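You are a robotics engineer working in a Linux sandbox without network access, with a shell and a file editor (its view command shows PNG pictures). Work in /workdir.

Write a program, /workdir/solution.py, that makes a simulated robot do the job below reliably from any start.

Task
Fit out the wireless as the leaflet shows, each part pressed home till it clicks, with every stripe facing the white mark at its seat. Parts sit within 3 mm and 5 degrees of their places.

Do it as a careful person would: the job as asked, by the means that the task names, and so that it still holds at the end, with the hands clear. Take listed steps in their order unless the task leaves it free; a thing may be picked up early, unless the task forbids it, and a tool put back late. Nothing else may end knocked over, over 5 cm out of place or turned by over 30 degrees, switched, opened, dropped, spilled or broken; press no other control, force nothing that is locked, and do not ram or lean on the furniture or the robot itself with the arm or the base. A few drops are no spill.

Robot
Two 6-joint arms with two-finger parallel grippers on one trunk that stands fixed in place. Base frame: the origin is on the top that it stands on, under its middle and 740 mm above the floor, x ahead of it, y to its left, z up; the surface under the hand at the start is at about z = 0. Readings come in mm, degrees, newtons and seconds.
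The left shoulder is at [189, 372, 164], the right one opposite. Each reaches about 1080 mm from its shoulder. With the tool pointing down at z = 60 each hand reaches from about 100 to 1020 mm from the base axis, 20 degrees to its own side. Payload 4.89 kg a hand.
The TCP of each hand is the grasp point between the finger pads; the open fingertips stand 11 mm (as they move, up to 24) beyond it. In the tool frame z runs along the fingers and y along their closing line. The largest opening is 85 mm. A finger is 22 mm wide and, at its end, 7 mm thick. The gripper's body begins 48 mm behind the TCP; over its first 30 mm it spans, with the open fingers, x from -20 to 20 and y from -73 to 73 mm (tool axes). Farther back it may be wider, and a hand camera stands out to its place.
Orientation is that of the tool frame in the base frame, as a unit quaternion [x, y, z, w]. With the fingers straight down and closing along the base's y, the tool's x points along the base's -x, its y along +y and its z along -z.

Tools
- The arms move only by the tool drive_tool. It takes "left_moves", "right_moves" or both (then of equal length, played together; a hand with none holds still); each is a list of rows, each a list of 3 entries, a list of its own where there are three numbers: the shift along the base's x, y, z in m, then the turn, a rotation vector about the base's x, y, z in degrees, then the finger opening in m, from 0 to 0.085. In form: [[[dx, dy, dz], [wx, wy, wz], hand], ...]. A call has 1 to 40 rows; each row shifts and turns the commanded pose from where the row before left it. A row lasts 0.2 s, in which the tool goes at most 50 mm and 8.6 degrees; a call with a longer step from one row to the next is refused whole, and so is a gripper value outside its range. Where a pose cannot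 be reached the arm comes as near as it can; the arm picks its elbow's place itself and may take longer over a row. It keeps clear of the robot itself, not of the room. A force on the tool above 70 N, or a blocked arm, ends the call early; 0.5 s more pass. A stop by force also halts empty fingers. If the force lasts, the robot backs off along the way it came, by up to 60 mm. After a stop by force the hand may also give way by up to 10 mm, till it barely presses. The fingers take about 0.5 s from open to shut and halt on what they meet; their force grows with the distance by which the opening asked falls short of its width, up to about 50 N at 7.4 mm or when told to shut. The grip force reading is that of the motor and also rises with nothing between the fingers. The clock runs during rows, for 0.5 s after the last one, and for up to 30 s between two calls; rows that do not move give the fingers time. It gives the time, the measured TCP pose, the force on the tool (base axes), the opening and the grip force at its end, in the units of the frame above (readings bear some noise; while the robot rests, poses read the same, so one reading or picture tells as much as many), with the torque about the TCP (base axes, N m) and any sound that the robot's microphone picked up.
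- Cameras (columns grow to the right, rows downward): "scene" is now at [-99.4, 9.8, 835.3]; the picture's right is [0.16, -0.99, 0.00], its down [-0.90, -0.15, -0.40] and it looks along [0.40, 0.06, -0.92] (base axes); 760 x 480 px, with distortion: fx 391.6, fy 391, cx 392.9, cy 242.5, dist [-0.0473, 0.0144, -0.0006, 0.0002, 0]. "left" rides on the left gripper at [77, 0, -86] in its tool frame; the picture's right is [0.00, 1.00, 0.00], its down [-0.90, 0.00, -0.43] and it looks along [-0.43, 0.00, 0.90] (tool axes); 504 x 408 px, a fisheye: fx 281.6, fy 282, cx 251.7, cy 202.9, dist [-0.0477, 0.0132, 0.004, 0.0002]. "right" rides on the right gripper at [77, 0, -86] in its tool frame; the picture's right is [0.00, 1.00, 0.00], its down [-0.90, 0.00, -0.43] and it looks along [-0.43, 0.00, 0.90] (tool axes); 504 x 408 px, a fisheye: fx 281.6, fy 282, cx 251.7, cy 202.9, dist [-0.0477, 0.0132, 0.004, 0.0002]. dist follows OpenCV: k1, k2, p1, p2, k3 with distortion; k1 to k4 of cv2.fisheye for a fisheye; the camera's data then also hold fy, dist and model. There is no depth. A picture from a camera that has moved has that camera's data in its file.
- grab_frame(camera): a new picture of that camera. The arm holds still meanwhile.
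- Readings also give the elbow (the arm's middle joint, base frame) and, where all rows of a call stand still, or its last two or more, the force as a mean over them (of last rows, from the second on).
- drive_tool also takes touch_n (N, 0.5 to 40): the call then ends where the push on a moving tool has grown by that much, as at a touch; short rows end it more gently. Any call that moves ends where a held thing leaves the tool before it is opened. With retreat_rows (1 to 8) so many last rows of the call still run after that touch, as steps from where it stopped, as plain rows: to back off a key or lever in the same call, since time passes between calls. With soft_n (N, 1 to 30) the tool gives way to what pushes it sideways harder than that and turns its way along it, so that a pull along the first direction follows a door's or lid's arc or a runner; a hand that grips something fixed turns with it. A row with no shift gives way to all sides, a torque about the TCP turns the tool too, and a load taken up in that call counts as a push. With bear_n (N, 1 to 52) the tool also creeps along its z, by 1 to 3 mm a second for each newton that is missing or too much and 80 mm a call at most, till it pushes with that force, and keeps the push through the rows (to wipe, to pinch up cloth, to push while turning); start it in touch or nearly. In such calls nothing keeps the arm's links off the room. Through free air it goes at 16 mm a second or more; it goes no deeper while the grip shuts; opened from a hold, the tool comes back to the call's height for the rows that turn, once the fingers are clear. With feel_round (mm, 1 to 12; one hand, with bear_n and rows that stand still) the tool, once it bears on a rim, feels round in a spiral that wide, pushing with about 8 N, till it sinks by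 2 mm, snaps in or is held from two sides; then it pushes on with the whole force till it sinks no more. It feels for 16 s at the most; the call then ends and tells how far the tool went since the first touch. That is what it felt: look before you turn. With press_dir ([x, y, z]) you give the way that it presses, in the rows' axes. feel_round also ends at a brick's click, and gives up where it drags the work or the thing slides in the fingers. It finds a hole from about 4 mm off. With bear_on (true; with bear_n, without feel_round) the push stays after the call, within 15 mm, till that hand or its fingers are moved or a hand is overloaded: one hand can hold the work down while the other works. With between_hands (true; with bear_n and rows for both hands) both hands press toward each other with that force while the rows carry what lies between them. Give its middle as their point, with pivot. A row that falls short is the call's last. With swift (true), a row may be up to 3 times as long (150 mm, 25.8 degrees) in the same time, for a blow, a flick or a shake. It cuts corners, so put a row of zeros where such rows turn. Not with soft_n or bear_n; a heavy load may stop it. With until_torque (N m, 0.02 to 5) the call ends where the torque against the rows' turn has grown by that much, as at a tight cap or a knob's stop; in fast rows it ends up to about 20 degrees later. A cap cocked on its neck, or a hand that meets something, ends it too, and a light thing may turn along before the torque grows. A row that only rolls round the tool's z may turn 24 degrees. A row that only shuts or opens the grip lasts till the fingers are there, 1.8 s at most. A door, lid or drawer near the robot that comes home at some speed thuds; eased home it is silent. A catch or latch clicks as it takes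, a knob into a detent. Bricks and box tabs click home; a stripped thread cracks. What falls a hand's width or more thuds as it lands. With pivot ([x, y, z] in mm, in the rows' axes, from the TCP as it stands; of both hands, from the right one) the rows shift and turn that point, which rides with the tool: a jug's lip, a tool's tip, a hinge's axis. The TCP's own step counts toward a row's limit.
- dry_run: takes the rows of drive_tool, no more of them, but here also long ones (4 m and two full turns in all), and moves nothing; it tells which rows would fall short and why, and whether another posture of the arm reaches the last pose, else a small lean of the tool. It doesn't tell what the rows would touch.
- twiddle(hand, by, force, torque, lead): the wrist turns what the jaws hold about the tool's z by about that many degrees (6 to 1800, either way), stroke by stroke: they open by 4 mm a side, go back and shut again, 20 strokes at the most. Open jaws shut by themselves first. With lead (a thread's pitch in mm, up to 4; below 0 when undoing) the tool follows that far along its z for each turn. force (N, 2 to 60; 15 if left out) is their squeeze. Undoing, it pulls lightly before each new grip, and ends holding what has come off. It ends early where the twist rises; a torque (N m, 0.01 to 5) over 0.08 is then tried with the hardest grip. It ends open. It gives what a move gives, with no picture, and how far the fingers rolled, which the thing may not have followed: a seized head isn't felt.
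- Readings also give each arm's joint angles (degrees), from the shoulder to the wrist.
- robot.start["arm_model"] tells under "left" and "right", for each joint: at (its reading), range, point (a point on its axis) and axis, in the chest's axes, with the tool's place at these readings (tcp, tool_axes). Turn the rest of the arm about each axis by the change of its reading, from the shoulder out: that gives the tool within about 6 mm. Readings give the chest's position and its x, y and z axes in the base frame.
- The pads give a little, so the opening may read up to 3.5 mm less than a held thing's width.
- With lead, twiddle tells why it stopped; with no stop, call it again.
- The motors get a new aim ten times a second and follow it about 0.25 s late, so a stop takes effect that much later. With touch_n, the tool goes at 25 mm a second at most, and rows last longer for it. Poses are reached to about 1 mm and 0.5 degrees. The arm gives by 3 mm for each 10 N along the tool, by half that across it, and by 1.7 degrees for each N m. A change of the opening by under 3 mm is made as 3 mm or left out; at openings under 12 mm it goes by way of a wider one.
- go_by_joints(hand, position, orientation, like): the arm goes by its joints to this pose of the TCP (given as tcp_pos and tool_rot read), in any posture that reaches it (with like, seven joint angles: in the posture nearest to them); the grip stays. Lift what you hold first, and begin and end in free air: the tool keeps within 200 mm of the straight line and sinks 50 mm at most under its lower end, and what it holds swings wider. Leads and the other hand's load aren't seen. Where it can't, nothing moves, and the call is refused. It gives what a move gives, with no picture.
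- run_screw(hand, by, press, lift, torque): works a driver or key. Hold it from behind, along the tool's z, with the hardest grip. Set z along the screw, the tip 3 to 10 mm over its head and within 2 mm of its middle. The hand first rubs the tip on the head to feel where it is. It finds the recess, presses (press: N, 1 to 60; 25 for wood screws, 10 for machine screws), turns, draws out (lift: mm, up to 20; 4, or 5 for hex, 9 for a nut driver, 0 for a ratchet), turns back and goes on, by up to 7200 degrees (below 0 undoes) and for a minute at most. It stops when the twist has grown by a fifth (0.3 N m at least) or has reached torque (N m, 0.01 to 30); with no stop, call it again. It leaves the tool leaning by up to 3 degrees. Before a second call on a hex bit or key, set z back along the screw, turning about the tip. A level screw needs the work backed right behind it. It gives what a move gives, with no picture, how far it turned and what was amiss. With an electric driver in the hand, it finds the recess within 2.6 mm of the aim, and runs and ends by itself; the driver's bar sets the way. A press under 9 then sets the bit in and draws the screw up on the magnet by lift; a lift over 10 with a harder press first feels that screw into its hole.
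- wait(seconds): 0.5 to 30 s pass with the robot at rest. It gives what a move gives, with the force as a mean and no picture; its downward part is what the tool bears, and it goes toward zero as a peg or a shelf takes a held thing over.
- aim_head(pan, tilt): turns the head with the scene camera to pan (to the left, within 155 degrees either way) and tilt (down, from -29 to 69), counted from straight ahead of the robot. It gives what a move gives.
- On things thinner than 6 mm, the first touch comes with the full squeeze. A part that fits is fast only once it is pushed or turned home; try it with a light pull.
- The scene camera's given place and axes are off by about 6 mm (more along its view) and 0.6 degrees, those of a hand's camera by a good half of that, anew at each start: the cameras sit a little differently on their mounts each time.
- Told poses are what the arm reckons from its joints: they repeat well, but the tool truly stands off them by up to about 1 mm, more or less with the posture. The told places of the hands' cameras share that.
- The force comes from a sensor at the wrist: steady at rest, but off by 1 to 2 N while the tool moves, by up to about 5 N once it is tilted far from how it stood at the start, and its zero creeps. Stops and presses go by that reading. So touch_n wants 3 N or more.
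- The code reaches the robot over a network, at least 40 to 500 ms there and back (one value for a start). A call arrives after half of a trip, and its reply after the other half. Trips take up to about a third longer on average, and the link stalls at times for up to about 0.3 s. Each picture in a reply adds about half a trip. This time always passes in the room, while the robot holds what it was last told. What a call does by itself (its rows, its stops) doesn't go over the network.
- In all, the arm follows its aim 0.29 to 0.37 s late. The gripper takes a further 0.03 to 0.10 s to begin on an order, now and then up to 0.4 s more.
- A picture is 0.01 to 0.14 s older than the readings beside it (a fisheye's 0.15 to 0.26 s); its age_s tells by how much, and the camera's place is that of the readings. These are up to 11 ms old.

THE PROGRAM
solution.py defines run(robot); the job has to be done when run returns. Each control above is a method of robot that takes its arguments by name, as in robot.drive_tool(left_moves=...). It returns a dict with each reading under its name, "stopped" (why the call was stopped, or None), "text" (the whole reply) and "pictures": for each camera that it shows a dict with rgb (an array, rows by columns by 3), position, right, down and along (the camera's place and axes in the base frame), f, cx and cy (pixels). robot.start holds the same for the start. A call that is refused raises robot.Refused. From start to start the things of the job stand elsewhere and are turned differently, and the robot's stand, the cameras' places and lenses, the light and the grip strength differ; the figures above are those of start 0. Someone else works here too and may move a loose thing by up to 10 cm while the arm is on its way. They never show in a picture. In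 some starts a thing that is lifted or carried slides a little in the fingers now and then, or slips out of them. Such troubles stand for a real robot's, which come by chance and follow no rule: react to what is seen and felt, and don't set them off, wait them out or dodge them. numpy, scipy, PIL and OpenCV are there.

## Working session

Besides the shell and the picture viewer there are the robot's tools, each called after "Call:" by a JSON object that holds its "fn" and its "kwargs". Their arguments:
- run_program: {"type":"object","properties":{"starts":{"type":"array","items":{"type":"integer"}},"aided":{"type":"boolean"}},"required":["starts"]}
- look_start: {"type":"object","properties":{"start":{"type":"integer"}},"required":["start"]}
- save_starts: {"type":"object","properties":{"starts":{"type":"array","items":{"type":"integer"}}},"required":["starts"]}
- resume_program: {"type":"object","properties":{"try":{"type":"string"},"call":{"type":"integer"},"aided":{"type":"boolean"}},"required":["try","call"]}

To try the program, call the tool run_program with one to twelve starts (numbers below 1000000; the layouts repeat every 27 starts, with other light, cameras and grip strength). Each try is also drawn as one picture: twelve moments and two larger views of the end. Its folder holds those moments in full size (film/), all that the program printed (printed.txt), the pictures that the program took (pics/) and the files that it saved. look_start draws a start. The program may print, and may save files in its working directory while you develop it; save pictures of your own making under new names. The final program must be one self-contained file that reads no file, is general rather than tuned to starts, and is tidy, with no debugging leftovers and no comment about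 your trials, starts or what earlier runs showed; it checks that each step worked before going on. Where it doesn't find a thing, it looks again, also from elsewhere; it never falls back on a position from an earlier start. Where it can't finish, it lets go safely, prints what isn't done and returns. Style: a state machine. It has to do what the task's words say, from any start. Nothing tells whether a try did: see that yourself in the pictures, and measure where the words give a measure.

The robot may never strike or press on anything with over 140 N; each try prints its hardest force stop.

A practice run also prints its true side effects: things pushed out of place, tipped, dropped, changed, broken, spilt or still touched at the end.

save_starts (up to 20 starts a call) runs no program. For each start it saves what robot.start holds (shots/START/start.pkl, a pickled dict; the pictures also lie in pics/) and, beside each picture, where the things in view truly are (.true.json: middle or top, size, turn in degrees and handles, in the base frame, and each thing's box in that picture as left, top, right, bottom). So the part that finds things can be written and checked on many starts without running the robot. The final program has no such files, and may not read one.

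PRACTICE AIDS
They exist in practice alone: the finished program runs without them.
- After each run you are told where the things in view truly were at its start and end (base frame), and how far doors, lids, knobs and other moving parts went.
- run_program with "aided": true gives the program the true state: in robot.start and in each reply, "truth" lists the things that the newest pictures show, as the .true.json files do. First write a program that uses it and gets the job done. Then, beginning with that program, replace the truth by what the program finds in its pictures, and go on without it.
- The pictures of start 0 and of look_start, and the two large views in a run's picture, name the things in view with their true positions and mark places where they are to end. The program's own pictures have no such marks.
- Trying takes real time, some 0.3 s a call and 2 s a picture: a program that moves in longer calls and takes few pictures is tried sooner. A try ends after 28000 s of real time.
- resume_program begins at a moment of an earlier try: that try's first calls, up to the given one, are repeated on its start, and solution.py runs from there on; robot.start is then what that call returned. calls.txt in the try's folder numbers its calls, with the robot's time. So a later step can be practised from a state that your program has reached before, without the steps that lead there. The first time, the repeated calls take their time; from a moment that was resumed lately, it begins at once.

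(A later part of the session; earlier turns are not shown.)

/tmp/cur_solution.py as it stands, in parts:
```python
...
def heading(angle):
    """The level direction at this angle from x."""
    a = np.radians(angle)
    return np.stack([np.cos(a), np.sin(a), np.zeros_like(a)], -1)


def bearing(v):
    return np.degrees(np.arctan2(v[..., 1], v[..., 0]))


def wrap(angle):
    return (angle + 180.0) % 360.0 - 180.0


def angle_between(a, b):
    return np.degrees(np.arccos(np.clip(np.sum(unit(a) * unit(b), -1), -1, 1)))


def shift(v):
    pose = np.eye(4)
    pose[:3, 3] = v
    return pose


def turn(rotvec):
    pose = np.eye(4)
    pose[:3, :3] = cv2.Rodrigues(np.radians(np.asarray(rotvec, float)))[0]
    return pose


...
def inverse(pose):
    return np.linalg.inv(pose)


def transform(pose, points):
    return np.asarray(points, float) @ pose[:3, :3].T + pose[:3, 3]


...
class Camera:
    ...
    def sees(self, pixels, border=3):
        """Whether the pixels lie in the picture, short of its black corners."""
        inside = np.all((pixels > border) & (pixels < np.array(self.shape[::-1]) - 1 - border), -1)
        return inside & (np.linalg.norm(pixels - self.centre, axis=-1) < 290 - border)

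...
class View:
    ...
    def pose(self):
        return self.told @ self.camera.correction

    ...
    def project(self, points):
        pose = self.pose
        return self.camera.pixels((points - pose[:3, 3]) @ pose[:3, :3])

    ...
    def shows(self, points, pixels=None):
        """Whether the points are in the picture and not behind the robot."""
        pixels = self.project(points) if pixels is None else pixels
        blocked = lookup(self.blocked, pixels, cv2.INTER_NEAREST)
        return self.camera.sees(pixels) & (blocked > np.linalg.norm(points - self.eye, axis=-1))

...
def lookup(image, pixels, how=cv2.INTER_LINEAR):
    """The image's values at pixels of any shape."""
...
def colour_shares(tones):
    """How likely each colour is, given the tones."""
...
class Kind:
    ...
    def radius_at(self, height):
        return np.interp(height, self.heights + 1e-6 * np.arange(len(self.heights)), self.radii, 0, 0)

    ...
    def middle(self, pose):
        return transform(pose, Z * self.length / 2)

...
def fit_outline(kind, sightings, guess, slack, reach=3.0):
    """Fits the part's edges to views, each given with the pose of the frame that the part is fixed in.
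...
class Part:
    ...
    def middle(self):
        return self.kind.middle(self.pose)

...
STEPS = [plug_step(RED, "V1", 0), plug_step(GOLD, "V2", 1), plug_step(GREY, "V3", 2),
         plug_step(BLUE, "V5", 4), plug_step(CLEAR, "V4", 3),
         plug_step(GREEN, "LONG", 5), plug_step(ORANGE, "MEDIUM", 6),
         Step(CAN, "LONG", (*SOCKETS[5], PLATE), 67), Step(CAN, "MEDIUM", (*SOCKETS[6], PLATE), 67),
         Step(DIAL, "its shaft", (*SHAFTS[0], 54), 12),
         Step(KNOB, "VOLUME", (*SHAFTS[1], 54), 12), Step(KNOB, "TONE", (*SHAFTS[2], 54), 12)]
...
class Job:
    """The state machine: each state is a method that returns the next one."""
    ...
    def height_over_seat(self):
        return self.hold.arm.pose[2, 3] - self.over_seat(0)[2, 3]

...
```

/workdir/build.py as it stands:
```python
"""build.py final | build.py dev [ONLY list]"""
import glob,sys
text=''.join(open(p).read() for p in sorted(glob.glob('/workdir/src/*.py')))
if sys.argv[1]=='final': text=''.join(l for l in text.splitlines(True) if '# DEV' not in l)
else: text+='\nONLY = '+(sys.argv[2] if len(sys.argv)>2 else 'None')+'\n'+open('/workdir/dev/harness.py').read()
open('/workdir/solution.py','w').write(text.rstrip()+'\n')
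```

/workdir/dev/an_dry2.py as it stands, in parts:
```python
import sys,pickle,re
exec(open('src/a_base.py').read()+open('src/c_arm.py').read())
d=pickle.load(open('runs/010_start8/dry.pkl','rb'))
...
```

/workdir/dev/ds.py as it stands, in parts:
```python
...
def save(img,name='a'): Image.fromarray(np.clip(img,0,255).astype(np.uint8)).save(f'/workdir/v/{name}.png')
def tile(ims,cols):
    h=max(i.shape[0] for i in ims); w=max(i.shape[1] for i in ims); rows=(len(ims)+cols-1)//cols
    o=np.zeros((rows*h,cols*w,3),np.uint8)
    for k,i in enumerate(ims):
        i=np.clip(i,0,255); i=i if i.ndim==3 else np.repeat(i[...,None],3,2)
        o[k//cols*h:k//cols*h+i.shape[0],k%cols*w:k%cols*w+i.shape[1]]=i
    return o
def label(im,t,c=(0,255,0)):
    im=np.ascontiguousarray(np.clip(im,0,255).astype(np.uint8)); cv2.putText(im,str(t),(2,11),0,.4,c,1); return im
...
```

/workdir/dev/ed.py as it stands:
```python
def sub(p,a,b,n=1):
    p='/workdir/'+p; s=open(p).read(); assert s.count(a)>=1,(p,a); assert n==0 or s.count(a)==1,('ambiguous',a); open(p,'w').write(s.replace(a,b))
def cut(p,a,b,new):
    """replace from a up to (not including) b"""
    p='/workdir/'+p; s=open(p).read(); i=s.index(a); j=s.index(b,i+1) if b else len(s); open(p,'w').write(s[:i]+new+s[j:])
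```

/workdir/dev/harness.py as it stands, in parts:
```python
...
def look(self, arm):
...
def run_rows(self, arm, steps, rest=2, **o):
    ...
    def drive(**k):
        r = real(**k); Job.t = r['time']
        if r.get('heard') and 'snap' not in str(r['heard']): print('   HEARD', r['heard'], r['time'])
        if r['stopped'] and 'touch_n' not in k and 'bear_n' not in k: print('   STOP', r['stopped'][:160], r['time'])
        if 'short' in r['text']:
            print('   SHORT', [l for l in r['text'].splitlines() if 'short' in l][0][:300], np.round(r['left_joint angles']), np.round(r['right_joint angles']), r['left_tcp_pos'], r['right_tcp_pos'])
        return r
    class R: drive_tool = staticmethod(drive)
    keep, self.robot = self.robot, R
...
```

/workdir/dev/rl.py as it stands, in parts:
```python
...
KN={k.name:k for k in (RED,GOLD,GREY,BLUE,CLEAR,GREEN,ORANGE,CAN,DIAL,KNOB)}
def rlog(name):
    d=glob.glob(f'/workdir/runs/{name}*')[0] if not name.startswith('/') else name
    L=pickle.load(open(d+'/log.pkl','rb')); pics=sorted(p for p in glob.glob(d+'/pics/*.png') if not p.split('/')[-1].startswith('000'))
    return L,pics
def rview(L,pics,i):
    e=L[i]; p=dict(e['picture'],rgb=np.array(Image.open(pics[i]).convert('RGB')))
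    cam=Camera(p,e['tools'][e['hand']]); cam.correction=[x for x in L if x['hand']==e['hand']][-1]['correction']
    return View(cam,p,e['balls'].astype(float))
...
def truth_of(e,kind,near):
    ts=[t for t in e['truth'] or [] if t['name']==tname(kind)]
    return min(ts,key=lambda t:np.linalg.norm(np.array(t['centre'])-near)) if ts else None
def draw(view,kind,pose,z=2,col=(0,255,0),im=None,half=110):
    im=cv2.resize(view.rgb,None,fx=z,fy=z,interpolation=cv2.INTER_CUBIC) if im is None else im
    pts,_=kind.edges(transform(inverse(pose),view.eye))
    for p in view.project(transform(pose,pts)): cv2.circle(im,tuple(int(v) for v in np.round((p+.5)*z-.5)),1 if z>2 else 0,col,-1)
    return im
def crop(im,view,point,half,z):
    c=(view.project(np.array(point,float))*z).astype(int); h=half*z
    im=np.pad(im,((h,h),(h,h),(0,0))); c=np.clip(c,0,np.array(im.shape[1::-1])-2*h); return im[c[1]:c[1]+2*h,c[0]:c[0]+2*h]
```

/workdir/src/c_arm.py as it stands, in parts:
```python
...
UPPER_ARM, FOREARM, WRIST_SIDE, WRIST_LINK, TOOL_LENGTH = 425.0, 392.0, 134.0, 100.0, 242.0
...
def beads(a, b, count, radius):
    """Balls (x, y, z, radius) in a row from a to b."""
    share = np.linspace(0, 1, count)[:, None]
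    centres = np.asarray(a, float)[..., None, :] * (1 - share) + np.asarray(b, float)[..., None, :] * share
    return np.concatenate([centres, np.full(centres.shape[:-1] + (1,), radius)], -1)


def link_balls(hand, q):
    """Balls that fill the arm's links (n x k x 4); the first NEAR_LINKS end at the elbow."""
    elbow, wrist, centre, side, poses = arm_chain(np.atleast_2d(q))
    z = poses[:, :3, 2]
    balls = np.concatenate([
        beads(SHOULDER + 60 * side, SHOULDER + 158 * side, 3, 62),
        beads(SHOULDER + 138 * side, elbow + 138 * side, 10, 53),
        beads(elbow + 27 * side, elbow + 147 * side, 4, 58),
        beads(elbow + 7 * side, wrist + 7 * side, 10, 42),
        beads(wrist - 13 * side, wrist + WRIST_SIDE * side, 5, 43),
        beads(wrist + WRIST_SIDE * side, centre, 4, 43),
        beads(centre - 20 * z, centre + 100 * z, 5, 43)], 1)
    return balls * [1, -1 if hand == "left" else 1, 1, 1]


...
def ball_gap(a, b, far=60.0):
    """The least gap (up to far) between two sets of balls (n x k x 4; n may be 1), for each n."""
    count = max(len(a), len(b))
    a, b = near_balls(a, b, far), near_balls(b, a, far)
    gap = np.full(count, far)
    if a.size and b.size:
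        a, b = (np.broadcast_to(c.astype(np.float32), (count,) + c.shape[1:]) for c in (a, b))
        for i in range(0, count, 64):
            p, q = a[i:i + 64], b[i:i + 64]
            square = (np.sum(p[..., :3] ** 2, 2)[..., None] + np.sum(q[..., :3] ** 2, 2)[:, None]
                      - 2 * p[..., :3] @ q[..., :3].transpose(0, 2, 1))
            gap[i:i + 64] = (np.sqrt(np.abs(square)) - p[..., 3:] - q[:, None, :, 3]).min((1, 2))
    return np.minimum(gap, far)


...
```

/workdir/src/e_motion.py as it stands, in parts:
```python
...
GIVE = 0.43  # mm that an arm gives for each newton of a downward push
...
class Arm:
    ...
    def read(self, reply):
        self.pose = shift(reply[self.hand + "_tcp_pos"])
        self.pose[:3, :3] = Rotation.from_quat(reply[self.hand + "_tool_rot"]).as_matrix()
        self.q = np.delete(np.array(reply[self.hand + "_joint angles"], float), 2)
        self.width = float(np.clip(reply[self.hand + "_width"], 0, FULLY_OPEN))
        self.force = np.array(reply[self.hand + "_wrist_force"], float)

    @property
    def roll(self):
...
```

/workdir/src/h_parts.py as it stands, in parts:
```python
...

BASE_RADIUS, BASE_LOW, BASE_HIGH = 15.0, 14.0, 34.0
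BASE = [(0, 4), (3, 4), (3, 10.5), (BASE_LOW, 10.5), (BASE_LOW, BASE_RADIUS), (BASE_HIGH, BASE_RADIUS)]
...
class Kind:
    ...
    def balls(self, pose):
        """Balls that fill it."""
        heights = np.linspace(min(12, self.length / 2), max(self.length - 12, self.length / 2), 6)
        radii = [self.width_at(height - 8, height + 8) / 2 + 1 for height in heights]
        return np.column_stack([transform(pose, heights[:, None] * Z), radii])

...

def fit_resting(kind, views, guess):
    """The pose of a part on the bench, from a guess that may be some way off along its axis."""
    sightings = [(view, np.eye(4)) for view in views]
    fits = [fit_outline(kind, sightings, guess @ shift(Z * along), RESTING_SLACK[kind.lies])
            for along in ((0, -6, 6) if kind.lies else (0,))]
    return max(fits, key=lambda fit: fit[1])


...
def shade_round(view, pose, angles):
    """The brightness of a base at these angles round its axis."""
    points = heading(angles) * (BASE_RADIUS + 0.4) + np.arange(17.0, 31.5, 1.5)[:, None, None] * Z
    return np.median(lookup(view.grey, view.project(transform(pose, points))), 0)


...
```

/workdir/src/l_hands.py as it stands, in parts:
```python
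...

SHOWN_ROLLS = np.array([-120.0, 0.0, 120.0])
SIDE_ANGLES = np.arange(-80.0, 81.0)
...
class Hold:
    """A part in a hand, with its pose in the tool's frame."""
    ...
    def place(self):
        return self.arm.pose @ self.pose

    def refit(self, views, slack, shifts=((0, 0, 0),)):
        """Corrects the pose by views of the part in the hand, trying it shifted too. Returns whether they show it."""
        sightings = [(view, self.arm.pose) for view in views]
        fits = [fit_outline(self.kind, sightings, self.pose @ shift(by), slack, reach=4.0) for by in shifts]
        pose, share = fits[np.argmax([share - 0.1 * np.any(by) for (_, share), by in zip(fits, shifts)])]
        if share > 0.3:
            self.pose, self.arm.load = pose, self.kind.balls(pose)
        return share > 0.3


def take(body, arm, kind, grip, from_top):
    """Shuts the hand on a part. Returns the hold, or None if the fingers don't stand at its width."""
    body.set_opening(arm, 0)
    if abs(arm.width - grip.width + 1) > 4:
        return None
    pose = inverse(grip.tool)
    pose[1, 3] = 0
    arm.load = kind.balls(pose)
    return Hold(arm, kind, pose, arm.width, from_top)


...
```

```bash
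cd /workdir && cat > /tmp/e1.py <<'E'
exec(open('/workdir/dev/ed.py').read())
sub('src/c_arm.py','beads(elbow + 27 * side, elbow + 147 * side, 4, 58)','beads(elbow + 27 * side, elbow + 162 * side, 4, 60)')
sub('src/c_arm.py','beads(wrist - 13 * side, wrist + WRIST_SIDE * side, 5, 43)','beads(wrist - 13 * side, wrist + (WRIST_SIDE + 8) * side, 5, 45)')
sub('src/c_arm.py','beads(centre - 20 * z, centre + 100 * z, 5, 43)','beads(centre - 26 * z, centre + 100 * z, 5, 44)')
sub('src/c_arm.py','''        for i in range(0, count, 64):
            p, q = a[i:i + 64], b[i:i + 64]''','''        size = max(1, 500000 // (a.shape[1] * b.shape[1]))
        for i in range(0, count, size):
            p, q = a[i:i + size], b[i:i + size]''')
sub('src/c_arm.py','gap[i:i + 64] =','gap[i:i + size] =')
sub('src/h_parts.py','heading(angles) * (BASE_RADIUS + 0.4)','heading(angles) * STRIPE_RADIUS')
sub('src/h_parts.py','BASE_RADIUS, BASE_LOW, BASE_HIGH = 15.0, 14.0, 34.0','BASE_RADIUS, BASE_LOW, BASE_HIGH, STRIPE_RADIUS = 15.0, 14.0, 34.0, 16.0')
sub('src/e_motion.py','''        self.force = np.array(reply[self.hand + "_wrist_force"], float)
''','''        self.force = np.array(reply[self.hand + "_wrist_force"], float)
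        self.torque = np.array(reply[self.hand + "_torque"], float)
''')
sub('dev/harness.py',"        return r\n    class R","        if 'feel_round' in k or 'until_torque' in k: print('   TEXT', r['stopped'], [l for l in r['text'].splitlines() if not l.startswith(('left_', 'right_', 'chest', 'head', 'time'))])\n        return r\n    class R")
E
python3 /tmp/e1.py && cat > dev/force.py <<'E'
job.to_do = [STEPS[i] for i in [0, 5, 9]]
_press = Job.press
def press(self):
    body, arm, hold = self.body, self.hold.arm, self.hold
    body.run_rows(arm, [(Z * (0.7 + GIVE * max(arm.force[2] - self.free_force[2], 0)), 0 * Z)], rest=3)
    y0, t0 = bearing(arm.pose[:3, 0]), arm.torque.copy()
    print('SWEEP', self.height_over_seat(), arm.force, t0)
    for sgn in (1, -1):
        line = []
        for i in range(45):
            a = wrap(bearing(arm.pose[:3, 0]) - y0)
            if sgn * a > 26: break
            body.run_rows(arm, [(0 * Z, Z * sgn * (4 if sgn * a < 5 else 1))], rest=2)
            line.append(f"{wrap(bearing(arm.pose[:3, 0]) - y0):.1f}:{(arm.torque - t0)[2]:.2f}")
            if -sgn * (arm.torque - t0)[2] > 0.3: break
        print('SWEEP', *line, arm.force)
        body.look(arm); print('SWEEP', [(t['name'], t['yaw']) for t in Job.truth if t['name'].split()[0] in ('wireless', hold.kind.name.split()[0], 'tuning')])
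        body.run_rows(arm, [(0 * Z, -Z * wrap(bearing(arm.pose[:3, 0]) - y0) / 4)] * 4, rest=3)
    body.run_rows(arm, [], rest=3, bear_n=10, feel_round=6, press_dir=[0, 0, -1])
    return _press(self)
Job.press = press
E
python3 build.py dev
```

```text
(no output)
```

Call:
{"fn": "run_program", "kwargs": {"starts": [2,7], "aided": true}}

```text
start 2: the program ran to its end; ended at 573 s after 302 calls; force stops 0; side effects: none; picture: runs/020_start2/film.png
truly, at the start (base frame, mm): wireless case middle [361.0, 107.0, 33.0], turned -93.0 degrees; red valve middle [204.0, 486.0, 15.0], turned -123.0 degrees; gold valve middle [182.0, 300.0, 15.0], turned -38.0 degrees; grey valve middle [246.0, 637.0, 18.0], turned 129.0 degrees; clear valve middle [192.0, -124.0, 19.0], turned -13.0 degrees; blue valve middle [179.0, -34.0, 17.0], turned -98.0 degrees; green coil middle [408.0, 362.0, 15.0], turned -44.0 degrees; screening can middle [468.0, 540.0, 22.0], turned 44.0 degrees; orange coil middle [391.0, -149.0, 15.0], turned 2.0 degrees; screening can middle [268.0, -343.0, 22.0], turned 158.0 degrees; fluted knob middle [372.0, 451.0, 9.0], turned -107.0 degrees; fluted knob middle [479.0, -185.0, 9.0], turned 137.0 degrees; tuning dial middle [158.0, -256.0, 11.0], turned 16.0 degrees; wireless leaflet middle [590.0, 98.0, 133.0], turned -92.0 degrees; long valve rack middle [275.0, 501.0, 11.0], turned -90.0 degrees; short valve rack middle [266.0, -165.0, 11.0], turned -90.0 degrees
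truly, at the end (base frame, mm): wireless case middle [373.0, 131.0, 33.0], turned -97.0 degrees; red valve middle [439.0, 244.0, 97.0], turned -99.0 degrees; gold valve middle [182.0, 300.0, 15.0], turned -38.0 degrees; grey valve middle [246.0, 637.0, 18.0], turned 129.0 degrees; clear valve middle [192.0, -124.0, 19.0], turned -13.0 degrees; blue valve middle [179.0, -34.0, 17.0], turned -98.0 degrees; green coil middle [348.0, 255.0, 84.0], turned -98.0 degrees; screening can middle [468.0, 540.0, 22.0], turned 44.0 degrees; orange coil middle [391.0, -149.0, 15.0], turned 2.0 degrees; screening can middle [268.0, -343.0, 22.0], turned 158.0 degrees; fluted knob middle [372.0, 451.0, 9.0], turned -107.0 degrees; fluted knob middle [479.0, -185.0, 9.0], turned 137.0 degrees; tuning dial middle [333.0, 136.0, 65.0], turned -96.0 degrees; wireless leaflet middle [590.0, 98.0, 133.0], turned -92.0 degrees
truly, parts that move: coffer lid turns from 0 (shut) to 100 (open) degrees: -0 at the start, -0 to -0 on the way, -0 at the end
end 572.5 cpu 18 MB 250

start 7: the program ran to its end; ended at 500 s after 282 calls; force stops 2, the hardest at 70 N; side effects: none; picture: runs/020_start7/film.png
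truly, at the start (base frame, mm): wireless case middle [273.0, -178.0, 33.0], turned 91.0 degrees; red valve middle [385.0, 130.0, 15.0], turned -50.0 degrees; gold valve middle [208.0, 119.0, 15.0], turned 163.0 degrees; grey valve middle [173.0, 261.0, 18.0], turned -146.0 degrees; clear valve middle [536.0, -577.0, 19.0], turned -161.0 degrees; blue valve middle [482.0, -149.0, 17.0], turned 79.0 degrees; green coil middle [273.0, 311.0, 15.0], turned 49.0 degrees; screening can middle [403.0, 38.0, 22.0], turned 18.0 degrees; orange coil middle [482.0, -304.0, 15.0], turned 115.0 degrees; screening can middle [387.0, -466.0, 22.0], turned -68.0 degrees; fluted knob middle [431.0, 179.0, 9.0], turned 17.0 degrees; fluted knob middle [186.0, -572.0, 9.0], turned 123.0 degrees; tuning dial middle [295.0, -614.0, 11.0], turned 87.0 degrees; short valve rack middle [266.0, -465.0, 11.0], turned -90.0 degrees; coffer lid middle [646.0, -625.0, 59.0], turned to -0.0 degrees (shut 0.0, open 100.0); wireless leaflet middle [625.0, -165.0, 133.0], turned -90.0 degrees
truly, at the end (base frame, mm): wireless case middle [274.0, -177.0, 33.0], turned 92.0 degrees; red valve middle [441.0, 313.0, 15.0], turned 33.0 degrees; gold valve middle [208.0, 119.0, 15.0], turned 163.0 degrees; grey valve middle [173.0, 261.0, 18.0], turned -146.0 degrees; clear valve middle [536.0, -577.0, 19.0], turned -161.0 degrees; blue valve middle [482.0, -149.0, 17.0], turned 79.0 degrees; green coil middle [318.0, -296.0, 84.0], turned 92.0 degrees; screening can middle [403.0, 38.0, 22.0], turned 18.0 degrees; orange coil middle [482.0, -304.0, 15.0], turned 115.0 degrees; screening can middle [387.0, -466.0, 22.0], turned -68.0 degrees; fluted knob middle [433.0, 175.0, 9.0], turned 22.0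 degrees; fluted knob middle [186.0, -572.0, 9.0], turned 123.0 degrees; tuning dial middle [314.0, -176.0, 65.0], turned 91.0 degrees; long valve rack middle [266.0, 150.0, 11.0], turned -90.0 degrees; short valve rack middle [266.0, -465.0, 11.0], turned -90.0 degrees; wireless leaflet middle [625.0, -165.0, 133.0], turned -90.0 degrees
truly, parts that move: coffer lid turns from 0 (shut) to 100 (open) degrees: -0 at the start, -0 to -0 on the way, -0 at the end
Not done: red valve at V1
end 500.1 cpu 15 MB 243
```

```bash
cd /workdir && grep -h -E "SWEEP|TEXT|TRUTH|touch|: " runs/020_*/trace.txt | cut -c1-600
```

```text
touch at 2.2 [0. 1. 1.] 
SWEEP 2.74119960351058 [0.  0.6 0. ] [-0.09  0.01  0.  ]
SWEEP 3.8:0.00 8.0:0.00 9.1:-0.01 10.0:0.01 10.9:0.00 12.0:0.00 13.0:0.00 13.9:0.00 15.1:0.00 16.1:0.01 17.0:-0.01 17.2:-0.44 [ 0.6  1.4 -0.4]
SWEEP [('wireless case', -93.0), ('red valve', -77.0), ('tuning dial', 16.0), ('wireless leaflet', -92.0)]
SWEEP -3.3:0.00 -7.2:-0.01 -8.3:0.01 -9.2:0.01 -10.2:0.01 -11.2:0.00 -12.2:0.01 -13.2:-0.01 -14.2:0.00 -15.1:0.11 -15.4:0.24 -16.3:0.67 [-1.8 -1.7 -0.3]
SWEEP [('wireless case', -93.0), ('red valve', -110.0), ('tuning dial', 16.0), ('wireless leaflet', -92.0)]
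   TEXT None ["left joints allow a turn about the tool's z of: [180.0, -160.0]", 'the left tool went since the first touch: [3.2, 0.2, -0.2]']
   TRUTH [ 0.1 -0.2  0.5] yaw -2.0 tilt 0
touch at 14.4 [ 0.4 -0.3 -0.2] 
   TEXT stopped in row 3 (right hand): it sank and bears again, or is held from two sides; the commanded pose is now the measured one ["right joints allow a turn about the tool's z of: [120.0, -220.0]", 'the right tool went since the first touch: [2.5, -1.1, 0.5]', 'stopped in row 3 (right hand): it sank and bears again, or is held from two sides; the commanded pose is now the measured one']
SWEEP 3.174256791285444 [ 0.4  0.2 -1.4] [ 0.06  0.   -0.02]
SWEEP 3.7:0.01 8.1:0.02 8.9:-0.01 9.9:-0.01 10.8:-0.05 11.8:-0.13 12.8:-0.17 13.5:-0.18 14.5:-0.24 15.0:-0.37 [-2.3  3.1 -0.6]
SWEEP [('wireless case', -93.0), ('green coil', -78.0), ('tuning dial', 16.0), ('wireless leaflet', -92.0)]
SWEEP -3.1:0.02 -6.9:0.01 -7.9:0.01 -8.8:0.02 -9.7:0.02 -10.8:0.02 -11.8:0.00 -12.6:0.20 -13.5:0.17 -14.4:0.31 [-3.3 -4.1  0.8]
SWEEP [('wireless case', -93.0), ('green coil', -108.0), ('tuning dial', 16.0), ('wireless leaflet', -92.0)]
   TEXT None ["right joints allow a turn about the tool's z of: [120.0, -220.0]", 'the right tool went since the first touch: [0.8, 0.6, -0.1]']
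   TRUTH [-1.1  0.6  0. ] yaw -1.0 tilt 0
grasp: the fingers missed the dial
touch at 1.4 [0.4 0.  1.7] 
SWEEP 2.5049027287960683 [0.1 0.3 0.1] [-0.04  0.04  0.01]
SWEEP 4.1:-0.01 8.2:0.01 9.1:-0.01 10.2:-0.02 11.0:-0.01 12.0:0.00 13.0:-0.01 14.1:-0.01 15.0:-0.01 16.1:-0.02 17.1:-0.01 17.6:-0.01 17.6:0.00 18.0:0.00 18.0:0.00 18.4:-0.01 18.4:-0.02 19.1:-0.01 19.1:-0.01 19.5:-0.01 19.5:-0.01 20.0:-0.03 20.0:-0.01 20.7:-0.02 20.7:-0.01 21.2:0.00 21.2:0.01 21.5:-0.01 21.5:-0.01 21.9:0.00 21.9:-0.01 22.7:0.01 22.7:0.01 23.4:0.00 23.4:0.00 23.8:0.00 23.8:-0.01 24.2:-0.02 24.2:-0.01 24.6:-0.02 24.6:-0.01 25.3:-0.01 25.3:-0.01 25.8:0.00 25.8:0.00 [ -6.7 -12.2   2.3]
SWEEP [('wireless case', -97.0), ('tuning dial', -69.0), ('wireless leaflet', -92.0)]
SWEEP -3.6:0.00 -7.8:0.00 -8.8:0.01 -9.9:0.01 -10.8:0.03 -11.7:0.02 -12.8:-0.01 -13.9:0.01 -14.8:0.01 -15.8:0.03 -16.8:0.02 -17.8:0.02 -18.8:0.02 -19.8:0.03 -20.8:0.03 -21.9:0.03 -22.9:0.03 -23.6:0.03 -24.8:0.02 -25.7:0.02 -26.7:0.01 [ -2.  -10.2   2.2]
SWEEP [('wireless case', -97.0), ('tuning dial', -122.0), ('wireless leaflet', -92.0)]
   TEXT stopped in row 3 (left hand): it sank and bears again, or is held from two sides; the commanded pose is now the measured one ["left joints allow a turn about the tool's z of: [320.0, -20.0]", 'the left tool went since the first touch: [-1.2, -2.4, -1.0]', 'stopped in row 3 (left hand): it sank and bears again, or is held from two sides; the commanded pose is now the measured one']
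   TRUTH [-0.1 -0.3  0.5] yaw 1.0 tilt 0
pass_to_top: the other hand did not get the red valve
pass_to_top: the other hand did not get the red valve
pass_to_top: the other hand did not get the red valve
   STOP stopped in row 3 (left hand): the force on the tool passed its limit at 70 N (the readings are from after the stop); the commanded pose is now the measured one 178.2
lay_down: the left arm was stopped: stopped in row 3 (left hand): the force on the tool passed its limit at 70 N (the readings are from after the stop); the commanded pose is now the measured one
pass_to_top: the other hand did not get the red valve
pass_to_top: the other hand did not get the red valve
   STOP stopped in row 3 (left hand): the force on the tool passed its limit at 70 N (the readings are from after the stop); the commanded pose is now the measured one 216.8
lay_down: the left arm was stopped: stopped in row 3 (left hand): the force on the tool passed its limit at 70 N (the readings are from after the stop); the commanded pose is now the measured one
pass_to_top: the other hand did not get the red valve
pass_to_top: the hands touched
touch at 2.4 [ 0.5 -0.8  1.7] 
SWEEP 3.4196436001271167 [ 0.5 -0.2 -0.5] [-0.03  0.07  0.01]
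SWEEP 3.9:-0.01 7.8:-0.01 8.8:0.00 9.9:0.00 10.7:-0.01 11.7:-0.02 12.8:-0.03 13.9:-0.07 14.7:-0.10 15.3:-0.36 [ 0.6 -5.8 -0.3]
SWEEP [('wireless case', 91.0), ('green coil', 106.0), ('tuning dial', 87.0), ('wireless leaflet', -90.0)]
SWEEP -3.1:-0.01 -7.5:0.01 -8.4:-0.01 -9.6:-0.01 -10.6:0.00 -11.5:0.00 -12.5:0.00 -13.0:0.13 -13.9:0.11 -15.2:0.15 -16.0:0.19 -16.6:0.42 [-2.7 -1.8 -0.1]
SWEEP [('wireless case', 91.0), ('green coil', 75.0), ('tuning dial', 87.0), ('wireless leaflet', -90.0)]
   TEXT None ["right joints allow a turn about the tool's z of: [240.0, -100.0]", 'the right tool went since the first touch: [2.3, 1.2, -0.5]', 'stops so far: 2, the hardest at 70 N']
   TRUTH [-0.4  1.2  0. ] yaw 0.0 tilt 0
touch at 1.1 [ 0.1 -0.4  1.3] 
SWEEP 1.9443006744882894 [ 0.2 -0.3 -0.2] [0.03 0.02 0.02]
SWEEP 3.9:-0.02 8.2:0.00 9.2:-0.02 10.1:-0.02 11.2:-0.02 12.2:-0.02 13.1:-0.02 14.1:-0.01 15.1:0.00 16.2:-0.01 17.1:0.00 18.1:-0.03 19.1:-0.01 20.0:-0.02 21.0:-0.01 22.0:-0.02 23.0:-0.01 24.0:-0.02 25.0:-0.01 26.0:0.00 27.0:-0.01 [ 0.4 -0.3 -0.2]
SWEEP [('wireless case', 92.0), ('tuning dial', 118.0), ('wireless leaflet', -90.0)]
SWEEP -3.7:-0.01 -7.8:-0.02 -8.8:-0.02 -9.8:-0.02 -10.8:-0.01 -11.8:-0.02 -12.8:-0.01 -13.8:-0.01 -14.8:-0.01 -15.8:-0.02 -16.8:-0.01 -17.8:0.00 -18.8:0.00 -19.9:0.00 -20.9:-0.01 -21.9:-0.01 -22.9:-0.01 -23.9:-0.02 -24.9:-0.02 -25.9:-0.02 -26.9:-0.02 [ 0.3 -0.4 -0.3]
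SWEEP [('wireless case', 92.0), ('tuning dial', 65.0), ('wireless leaflet', -90.0)]
   TEXT stopped in row 3 (right hand): it sank and bears again, or is held from two sides; the commanded pose is now the measured one ["right joints allow a turn about the tool's z of: [80.0, -260.0]", 'the right tool went since the first touch: [-0.6, -0.6, 0.3]', 'stops so far: 2, the hardest at 70 N', 'stopped in row 3 (right hand): it sank and bears again, or is held from two sides; the commanded pose is now the measured one']
   TRUTH [-0.4 -0.   0.5] yaw -1.0 tilt 0
Not done: red valve at V1
```

```bash
cd /workdir && cat > dev/show.py <<'E'
"""show.py RUN i j k ... : the looks with the believed hold / part drawn"""
_a=__import__('sys').argv[1:]
exec(open('/workdir/dev/rl.py').read())
L,pics=rlog(_a[0]); ims=[]; half=int(__import__('os').environ.get('HALF',0))
for i in map(int,_a[1:]):
    e=L[i]; v=rview(L,pics,i); k=KN.get(e['step']); W=None
    if e['hold']: W=e['tools'][e['hold'][0]]@e['hold'][2]
    elif e['part'] is not None: W=e['part']
    im=cv2.resize(v.rgb,None,fx=2,fy=2,interpolation=cv2.INTER_CUBIC)
    if W is not None:
        try: im=draw(v,k,W,2,im=im)
        except Exception as x: print(x)
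        t=truth_of(e,k,k.middle(W))
        print(i,e['state'],e['hand'],'believed',np.round(k.middle(W)),np.round(W[:3,2],2),'true',t and (t['centre'],t['yaw'],t['tilt']))
    if half and W is not None: im=crop(im,v,k.middle(W),half,2)
    else: im=cv2.resize(im,None,fx=.5,fy=.5,interpolation=cv2.INTER_AREA)
    ims.append(label(im[::-1,::-1],f"{i} {e['state']} {e['hand']}"))
save(tile(ims,min(3,len(ims))))
E
grep -n -A12 "next_step red" runs/020_start7/trace.txt | cut -c1-150; HALF=110 python3 dev/show.py 020_start7 17 18 19 20 21 22
```

```text
4:[91s cpu8 #17] next_step red valve
5-[91s cpu8 #17] approach 
6-[107s cpu9 #18] grasp 
7-the red valve is felt in the hand, but not seen
8-[117s cpu9 #19] pass_to_top 
9-pass_to_top: the other hand did not get the red valve
10-[136s cpu9 #21] recover 
11-[137s cpu9 #21] pass_to_top 
12-pass_to_top: the other hand did not get the red valve
13-[155s cpu9 #23] recover 
14-[156s cpu9 #23] pass_to_top 
15-pass_to_top: the other hand did not get the red valve
16-[172s cpu10 #25] recover 
17 approach left believed [387. 130.  15.] [-0.69 -0.72 -0.  ] true ([385.0, 130.0, 15.0], -50.0, 91)
18 grasp left believed [384. 129.  85.] [-0.68 -0.73 -0.01] true ([390.0, 135.0, 49.0], -123.0, 154)
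19 pass_to_top left believed [311.  68. 152.] [-0.   -0.7   0.71] true ([293.0, 52.0, 123.0], -49.0, 103)
20 pass_to_top right believed [311.  68. 152.] [-0.   -0.7   0.71] true ([293.0, 52.0, 123.0], -49.0, 103)
21 pass_to_top left believed [321.  70. 152.] [ 0.24 -0.66  0.71] true ([302.0, 56.0, 130.0], -39.0, 104)
22 pass_to_top right believed [321.  70. 152.] [ 0.24 -0.66  0.71] true ([302.0, 56.0, 130.0], -39.0, 104)
```

View /workdir/v/a.png

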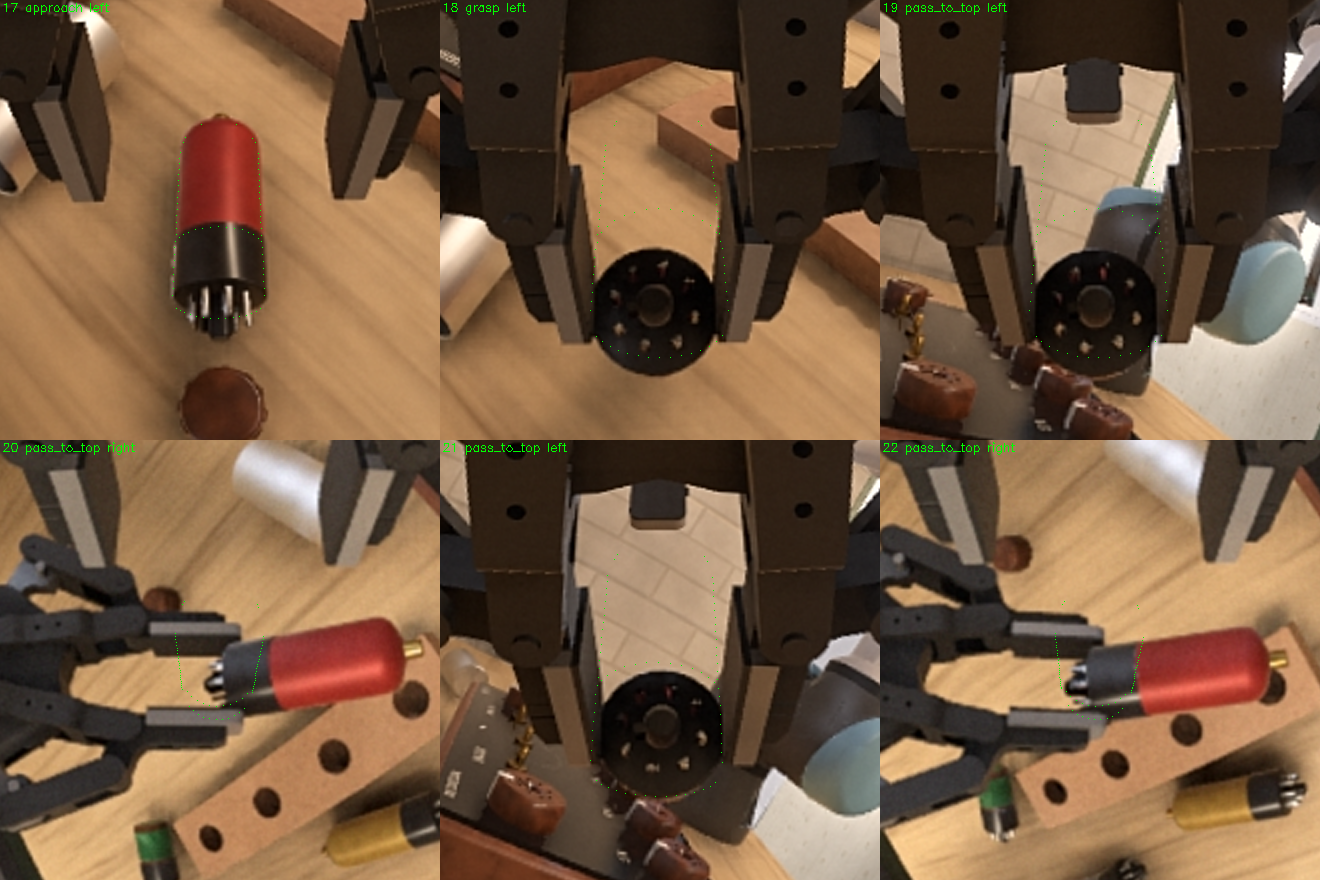

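```bash
cd /workdir && cat > /tmp/c5.py <<'E'
exec(open('/workdir/dev/rl.py').read())
for run in ['020_start7','018_start5','015_start9','015_start3','015_start10']:
    L,pics=rlog(run); out=[]
    for i,e in enumerate(L):
        if e['state']=='grasp' and e['hold'] and KN[e['step']].lies:
            h,k,P=e['hold']; k=KN[k]; T=e['tools'][h]; G=inverse(P); tip=transform(G,Z*24); t=truth_of(e,k,k.middle(T@P))
            out.append(f"{i}:{k.name[:3]} h{transform(G,Z*14)[2]:.0f} p{angle_between(G[:3,2],Z)-90:.0f} d{(24+P[2,3]*0-(P[:3,3]+P[:3,2]*23)[2]):.0f} s{np.degrees(np.arcsin(T[2,1])):.0f} t{t and t['tilt']}")
    print(run,*out,sep=' | ')
E
python3 /tmp/c5.py; HALF=110 python3 dev/show.py 018_start5 39 40 41; sed -n 1,3p runs/020_start7/calls.txt | cut -c1-200; grep -n -E "^ *(4[0-9]|5[0-5])[ :.]" runs/020_start7/calls.txt | cut -c1-160
```

```text
020_start7 | 18:red h23 p0 d10 s-0 t154 | 32:gre h23 p30 d10 s0 t92
018_start5 | 28:red h23 p0 d10 s-0 t91 | 39:blu h23 p0 d10 s0 t155 | 47:blu h23 p0 d10 s-0 t87
015_start9 | 18:red h23 p0 d10 s-0 t91 | 29:gol h23 p0 d10 s-0 t91 | 42:blu h23 p0 d10 s-0 t87 | 53:cle h23 p0 d10 s0 t85 | 64:gre h23 p0 d10 s-0 t92 | 75:ora h23 p0 d10 s-0 t92 | 87:can h17 p0 d12 s-0 t90 | 100:can h17 p0 d12 s-0 t90
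015_start3 | 18:red h23 p15 d10 s0 t91 | 29:gol h23 p0 d10 s-0 t91 | 40:gre h23 p0 d10 s0 t87 | 51:blu h23 p0 d5 s-0 t87 | 62:cle h23 p0 d10 s-0 t85 | 73:gre h23 p0 d10 s-0 t92 | 84:ora h23 p0 d10 s-0 t92 | 96:can h17 p0 d12 s-0 t90 | 111:can h17 p0 d12 s0 t90
015_start10 | 18:red h23 p0 d10 s0 t90 | 29:gol h23 p0 d10 s-0 t91 | 40:gre h23 p0 d10 s0 t87 | 51:blu h23 p0 d10 s-0 t87 | 86:cle h23 p0 d10 s0 t85 | 99:gre h23 p0 d10 s-0 t93 | 110:ora h23 p0 d10 s0 t92 | 122:can h17 p0 d12 s0 t90 | 134:can h17 p0 d12 s12 t90
39 grasp left believed [ 367. -140.   86.] [-0.41 -0.91  0.05] true ([376.0, -121.0, 49.0], -107.0, 155)
40 pass_to_top left believed [ 419. -133.  146.] [ 0.56 -0.66  0.5 ] true ([429.0, -139.0, 110.0], -45.0, 128)
41 pass_to_top right believed [ 419. -133.  146.] [ 0.56 -0.66  0.5 ] true ([429.0, -139.0, 110.0], -45.0, 128)
1 1.3 s drive_tool
2 3.0 s drive_tool
3 3.2 s grab_frame
40:40 107.3 s drive_tool
41:41 107.5 s grab_frame
42:42 109.3 s drive_tool
43:43 110.4 s drive_tool
44:44 113.4 s drive_tool
45:45 115.1 s drive_tool
46:46 116.9 s drive_tool
47:47 117.0 s grab_frame
48:48 118.8 s drive_tool
49:49 121.7 s drive_tool
50:50 125.6 s drive_tool
51:51 125.7 s grab_frame
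52:52 125.8 s grab_frame
53:53 126.9 s drive_tool
54:54 130.0 s drive_tool
55:55 131.4 s drive_tool
```

View /workdir/v/a.png

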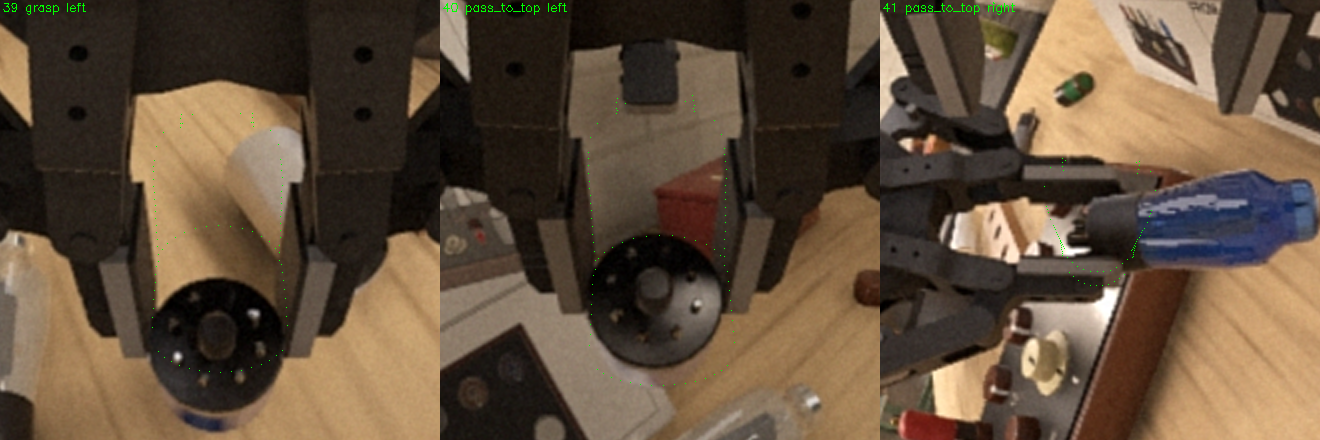

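```bash
cd /workdir && cat > /tmp/c6.py <<'E'
exec(open('/workdir/dev/rl.py').read())
def colour_fit(kind,view,pose):
    hs=np.arange(BASE_LOW+3 if kind.plugs else 4,kind.crown-5,5.); side=bearing(transform(inverse(pose),view.eye))
    out=heading(side+np.array([-40,-20,0,20,40])); pts=transform(pose,out*kind.radius_at(hs)[:,None,None]+hs[:,None,None]*Z)
    px=view.project(pts); sh=colour_shares(lookup(view.tones,px)); ok=view.camera.sees(px)&(lookup(view.blocked,px,cv2.INTER_NEAREST)>np.linalg.norm(pts-view.eye,axis=-1))
    own=np.where((hs<BASE_HIGH)[:,None]&kind.plugs,sh['black'],sum(sh[c] for c in kind.colour.split()))
    return own[ok].sum(),ok.sum()
for run in ['020_start7','018_start5','015_start9','015_start3','015_start10']:
    L,pics=rlog(run); out=[]
    for i,e in enumerate(L[:-1]):
        if e['hold'] and KN[e['step']].lies and (e['state']=='grasp' or e['state']=='pass_to_top' and L[i+1]['state']=='pass_to_top' and e['hand']==e['hold'][0]):
            h,k,P=e['hold']; k=KN[k]; T=e['tools'][h]; vs=[rview(L,pics,j) for j in ([i] if e['state']=='grasp' else [i,i+1])]
            pose,share=fit_outline(k,[(v,T) for v in vs],P,(3,3,4,4,4),4.); t=truth_of(e,k,k.middle(T@P))
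            c=np.sum([colour_fit(k,v,T@pose) for v in vs],0)
            out.append(f"{i}{k.name[:3]}{'g' if len(vs)==1 else 'P'} {share:.2f} c{c[0]/max(c[1],1):.2f} e{np.linalg.norm(k.middle(T@pose)-t['centre']) if t else -1:.0f}")
    print(run,*out,sep='|')
E
python3 /tmp/c6.py
```

```text
020_start7|18redg 0.39 c0.11 e35|19redP 0.40 c0.16 e32|21redP 0.44 c0.19 e32|23redP 0.49 c0.19 e33|25redP 0.42 c0.18 e33|27redP 0.48 c0.20 e33|29redP 0.34 c0.38 e22|32greg 0.86 c0.82 e1|33greP 0.69 c0.82 e2|35greP 0.70 c0.64 e3
018_start5|28redg 0.84 c0.83 e2|29redP 0.91 c0.66 e3|39blug 0.22 c0.02 e43|40bluP 0.44 c0.10 e37|42bluP 0.40 c0.10 e37|44bluP 0.39 c0.11 e36|47blug 0.72 c0.90 e1|48bluP 0.72 c0.54 e1|60bluP 0.72 c0.48 e1
015_start9|18redg 0.86 c0.78 e2|19redP 0.88 c0.68 e2|29golg 0.70 c0.94 e3|30golP 0.86 c0.74 e1|42blug 0.77 c0.86 e1|43bluP 0.72 c0.50 e1|53cleg 0.62 c0.70 e1|54cleP 0.55 c0.64 e1|64greg 0.93 c0.87 e2|65greP 0.82 c0.87 e2|75orag 0.62 c0.64 e1|76oraP 0.89 c0.64 e1|87cang 0.61 c1.00 e6|88canP 0.90 c0.42 e2|90canP 0.96 c0.48 e1|100cang 0.77 c0.92 e2|101canP 0.56 c0.86 e3
015_start3|18redg 0.82 c0.93 e2|19redP 0.85 c0.82 e1|29golg 0.63 c0.75 e1|30golP 0.90 c0.71 e3|40greg 0.78 c0.81 e2|41greP 0.71 c0.72 e1|51blug 0.79 c0.85 e2|52bluP 0.77 c0.55 e3|62cleg 0.66 c0.60 e2|63cleP 0.58 c0.59 e4|73greg 0.87 c0.84 e3|74greP 0.74 c0.81 e2|84orag 0.78 c0.73 e2|85oraP 0.84 c0.71 e2|96cang 0.76 c0.81 e3|97canP 0.63 c0.67 e3|99canP 0.69 c0.66 e2|101canP 0.67 c0.67 e2|111cang 0.82 c0.89 e3|112canP 0.57 c0.82 e2|114canP 0.60 c0.80 e2|116canP 0.57 c0.77 e3|118canP 0.53 c0.79 e2|120canP 0.56 c0.81 e2|122canP 0.50 c0.83 e2|124canP 0.59 c0.79 e2|126canP 0.57 c0.81 e2
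015_start10|18redg 0.78 c0.88 e1|19redP 0.88 c0.65 e2|29golg 0.88 c0.60 e2|30golP 0.95 c0.78 e2|40greg 0.76 c0.93 e2|41greP 0.65 c0.89 e1|51blug 0.64 c0.75 e2|52bluP 0.63 c0.52 e1|86cleg 0.67 c0.53 e3|87cleP 0.68 c0.48 e2|99greg 0.91 c0.90 e3|100greP 0.75 c0.85 e2|110orag 0.82 c0.83 e3|111oraP 0.79 c0.79 e3|122cang 0.82 c0.81 e2|123canP 0.72 c0.63 e3|134cang 0.83 c0.88 e2|135canP 0.76 c0.66 e2
```

```bash
cd /workdir && cat > /tmp/e2.py <<'E'
exec(open('/workdir/dev/ed.py').read())
# ---- colour check and swing search
sub('src/h_parts.py','''def fit_resting(kind, views, guess):''','''def colour_fit(kind, views, pose):
    """The share of a long part's side that has the right colours in the views."""
    heights = np.arange(BASE_LOW + 3 if kind.plugs else 4, kind.crown - 5, 5.0)[:, None, None]
    on_base, fits = kind.plugs & (heights[..., 0] < BASE_HIGH), []
    for view in views:
        out = heading(bearing(transform(inverse(pose), view.eye)) + np.arange(-40, 41, 20))
        points = transform(pose, out * kind.radius_at(heights) + heights * Z)
        shares = colour_shares(lookup(view.tones, view.project(points)))
        fits += list(np.where(on_base, shares["black"], sum(shares[name] for name in kind.colour.split()))[view.shows(points)])
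    return sum(fits) / max(len(fits), 15)


def fit_resting(kind, views, guess):''')
cut('src/l_hands.py','    def refit(self','def take(','''    def swung(self):
        """The poses that the part may have taken by swinging between the pads and sliding in them."""
        held_at = transform(inverse(self.pose), Z * PADS)[2]
        turns = np.array([turn(Y * angle) for angle in range(-90, 91, 10)]) @ shift(-self.pose[:3, 3]) @ self.pose
        return np.concatenate([shift(Z * depth) @ turns @ shift(-Z * (held_at + slide))
                               for depth in (PADS, PADS + 8) for slide in (-16, -8, 0, 8, 16)])

    def best_fit(self, views, guesses, slack):
        """How plainly the views show the part near the best of the guesses, and its pose; the first is favoured."""
        fits = []
        for guess in guesses:
            pose, share = fit_outline(self.kind, [(view, self.arm.pose) for view in views], guess, slack, reach=4.0)
            colour = colour_fit(self.kind, views, self.arm.pose @ pose) if self.kind.lies else share + 0.3
            fits.append(((share + colour) / 2 - 0.05 * bool(fits), pose))
        return max(fits, key=lambda fit: fit[0])

    def refit(self, views, slack, shifts=((0, 0, 0),)):
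        """Corrects the pose by views of the part in the hand, trying it shifted too. Returns whether they show it."""
        score, pose = self.best_fit(views, [self.pose @ shift(by) for by in shifts], slack)
        if score < 0.55 and self.kind.lies:
            guesses = sorted(self.swung(), key=lambda guess: -colour_fit(self.kind, views, self.arm.pose @ guess))
            score, pose = self.best_fit(views, [pose] + guesses[:10], (4, 4, 6, 6, 6))
            print('  swung?', round(score, 2), round(angle_between(pose[:3, 2], self.pose[:3, 2])))  # DEV
        if score > 0.45:
            self.pose, self.arm.load = pose, self.kind.balls(pose)
        return score > 0.45


''')
sub('src/l_hands.py','SHOWN_ROLLS = np.array','PADS = 14.0  # how far beyond the TCP the pads hold a part\nSHOWN_ROLLS = np.array')
E
python3 /tmp/e2.py; cat > /tmp/c7.py <<'E'
exec(open('/workdir/dev/rl.py').read())
class A: pass
for run,groups in [('020_start7',[[18],[19,20],[21,22],[23,24],[29,30]]),('018_start5',[[39],[40,41],[42,43]]),('015_start9',[[53],[54,55]])]:
    L,pics=rlog(run)
    for g in groups:
        e=L[g[0]]; h,k,P=e['hold']; k=KN[k]; a=A(); a.pose=e['tools'][h]; H=Hold(a,k,P,30,False); t0=time.time()
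        vs=[rview(L,pics,j) for j in g]; ok=H.refit(vs,(3,3,4,4,4)); t=truth_of(e,k,k.middle(H.place))
        print(run,g,ok,np.round(k.middle(H.place)-t['centre']),round(angle_between(H.place[:3,2],Z)),t['tilt'],round(time.time()-t0,1))
E
python3 /tmp/c7.py
```

```text
  swung? 0.52 56
020_start7 [18] True [-1. -1.  4.] 147 154 0.3
  swung? 0.69 62
020_start7 [19, 20] True [-0. -0.  1.] 102 103 0.6
  swung? 0.62 68
020_start7 [21, 22] True [-0. -1.  2.] 101 104 0.7
  swung? 0.62 75
020_start7 [23, 24] True [ 1. -0.  2.] 106 108 0.8
  swung? 0.55 63
020_start7 [29, 30] True [ 8.  3. -4.] 106 94 0.6
  swung? 0.37 76
018_start5 [39] False [ -9. -19.  37.] 87 155 0.2
  swung? 0.56 64
018_start5 [40, 41] True [ 1. -1.  3.] 124 128 0.6
  swung? 0.56 65
018_start5 [42, 43] True [ 1. -1.  2.] 125 128 0.7
015_start9 [53] True [-0. -0.  1.] 86 85 0.0
015_start9 [54, 55] True [1. 1. 0.] 44 44 0.1
```

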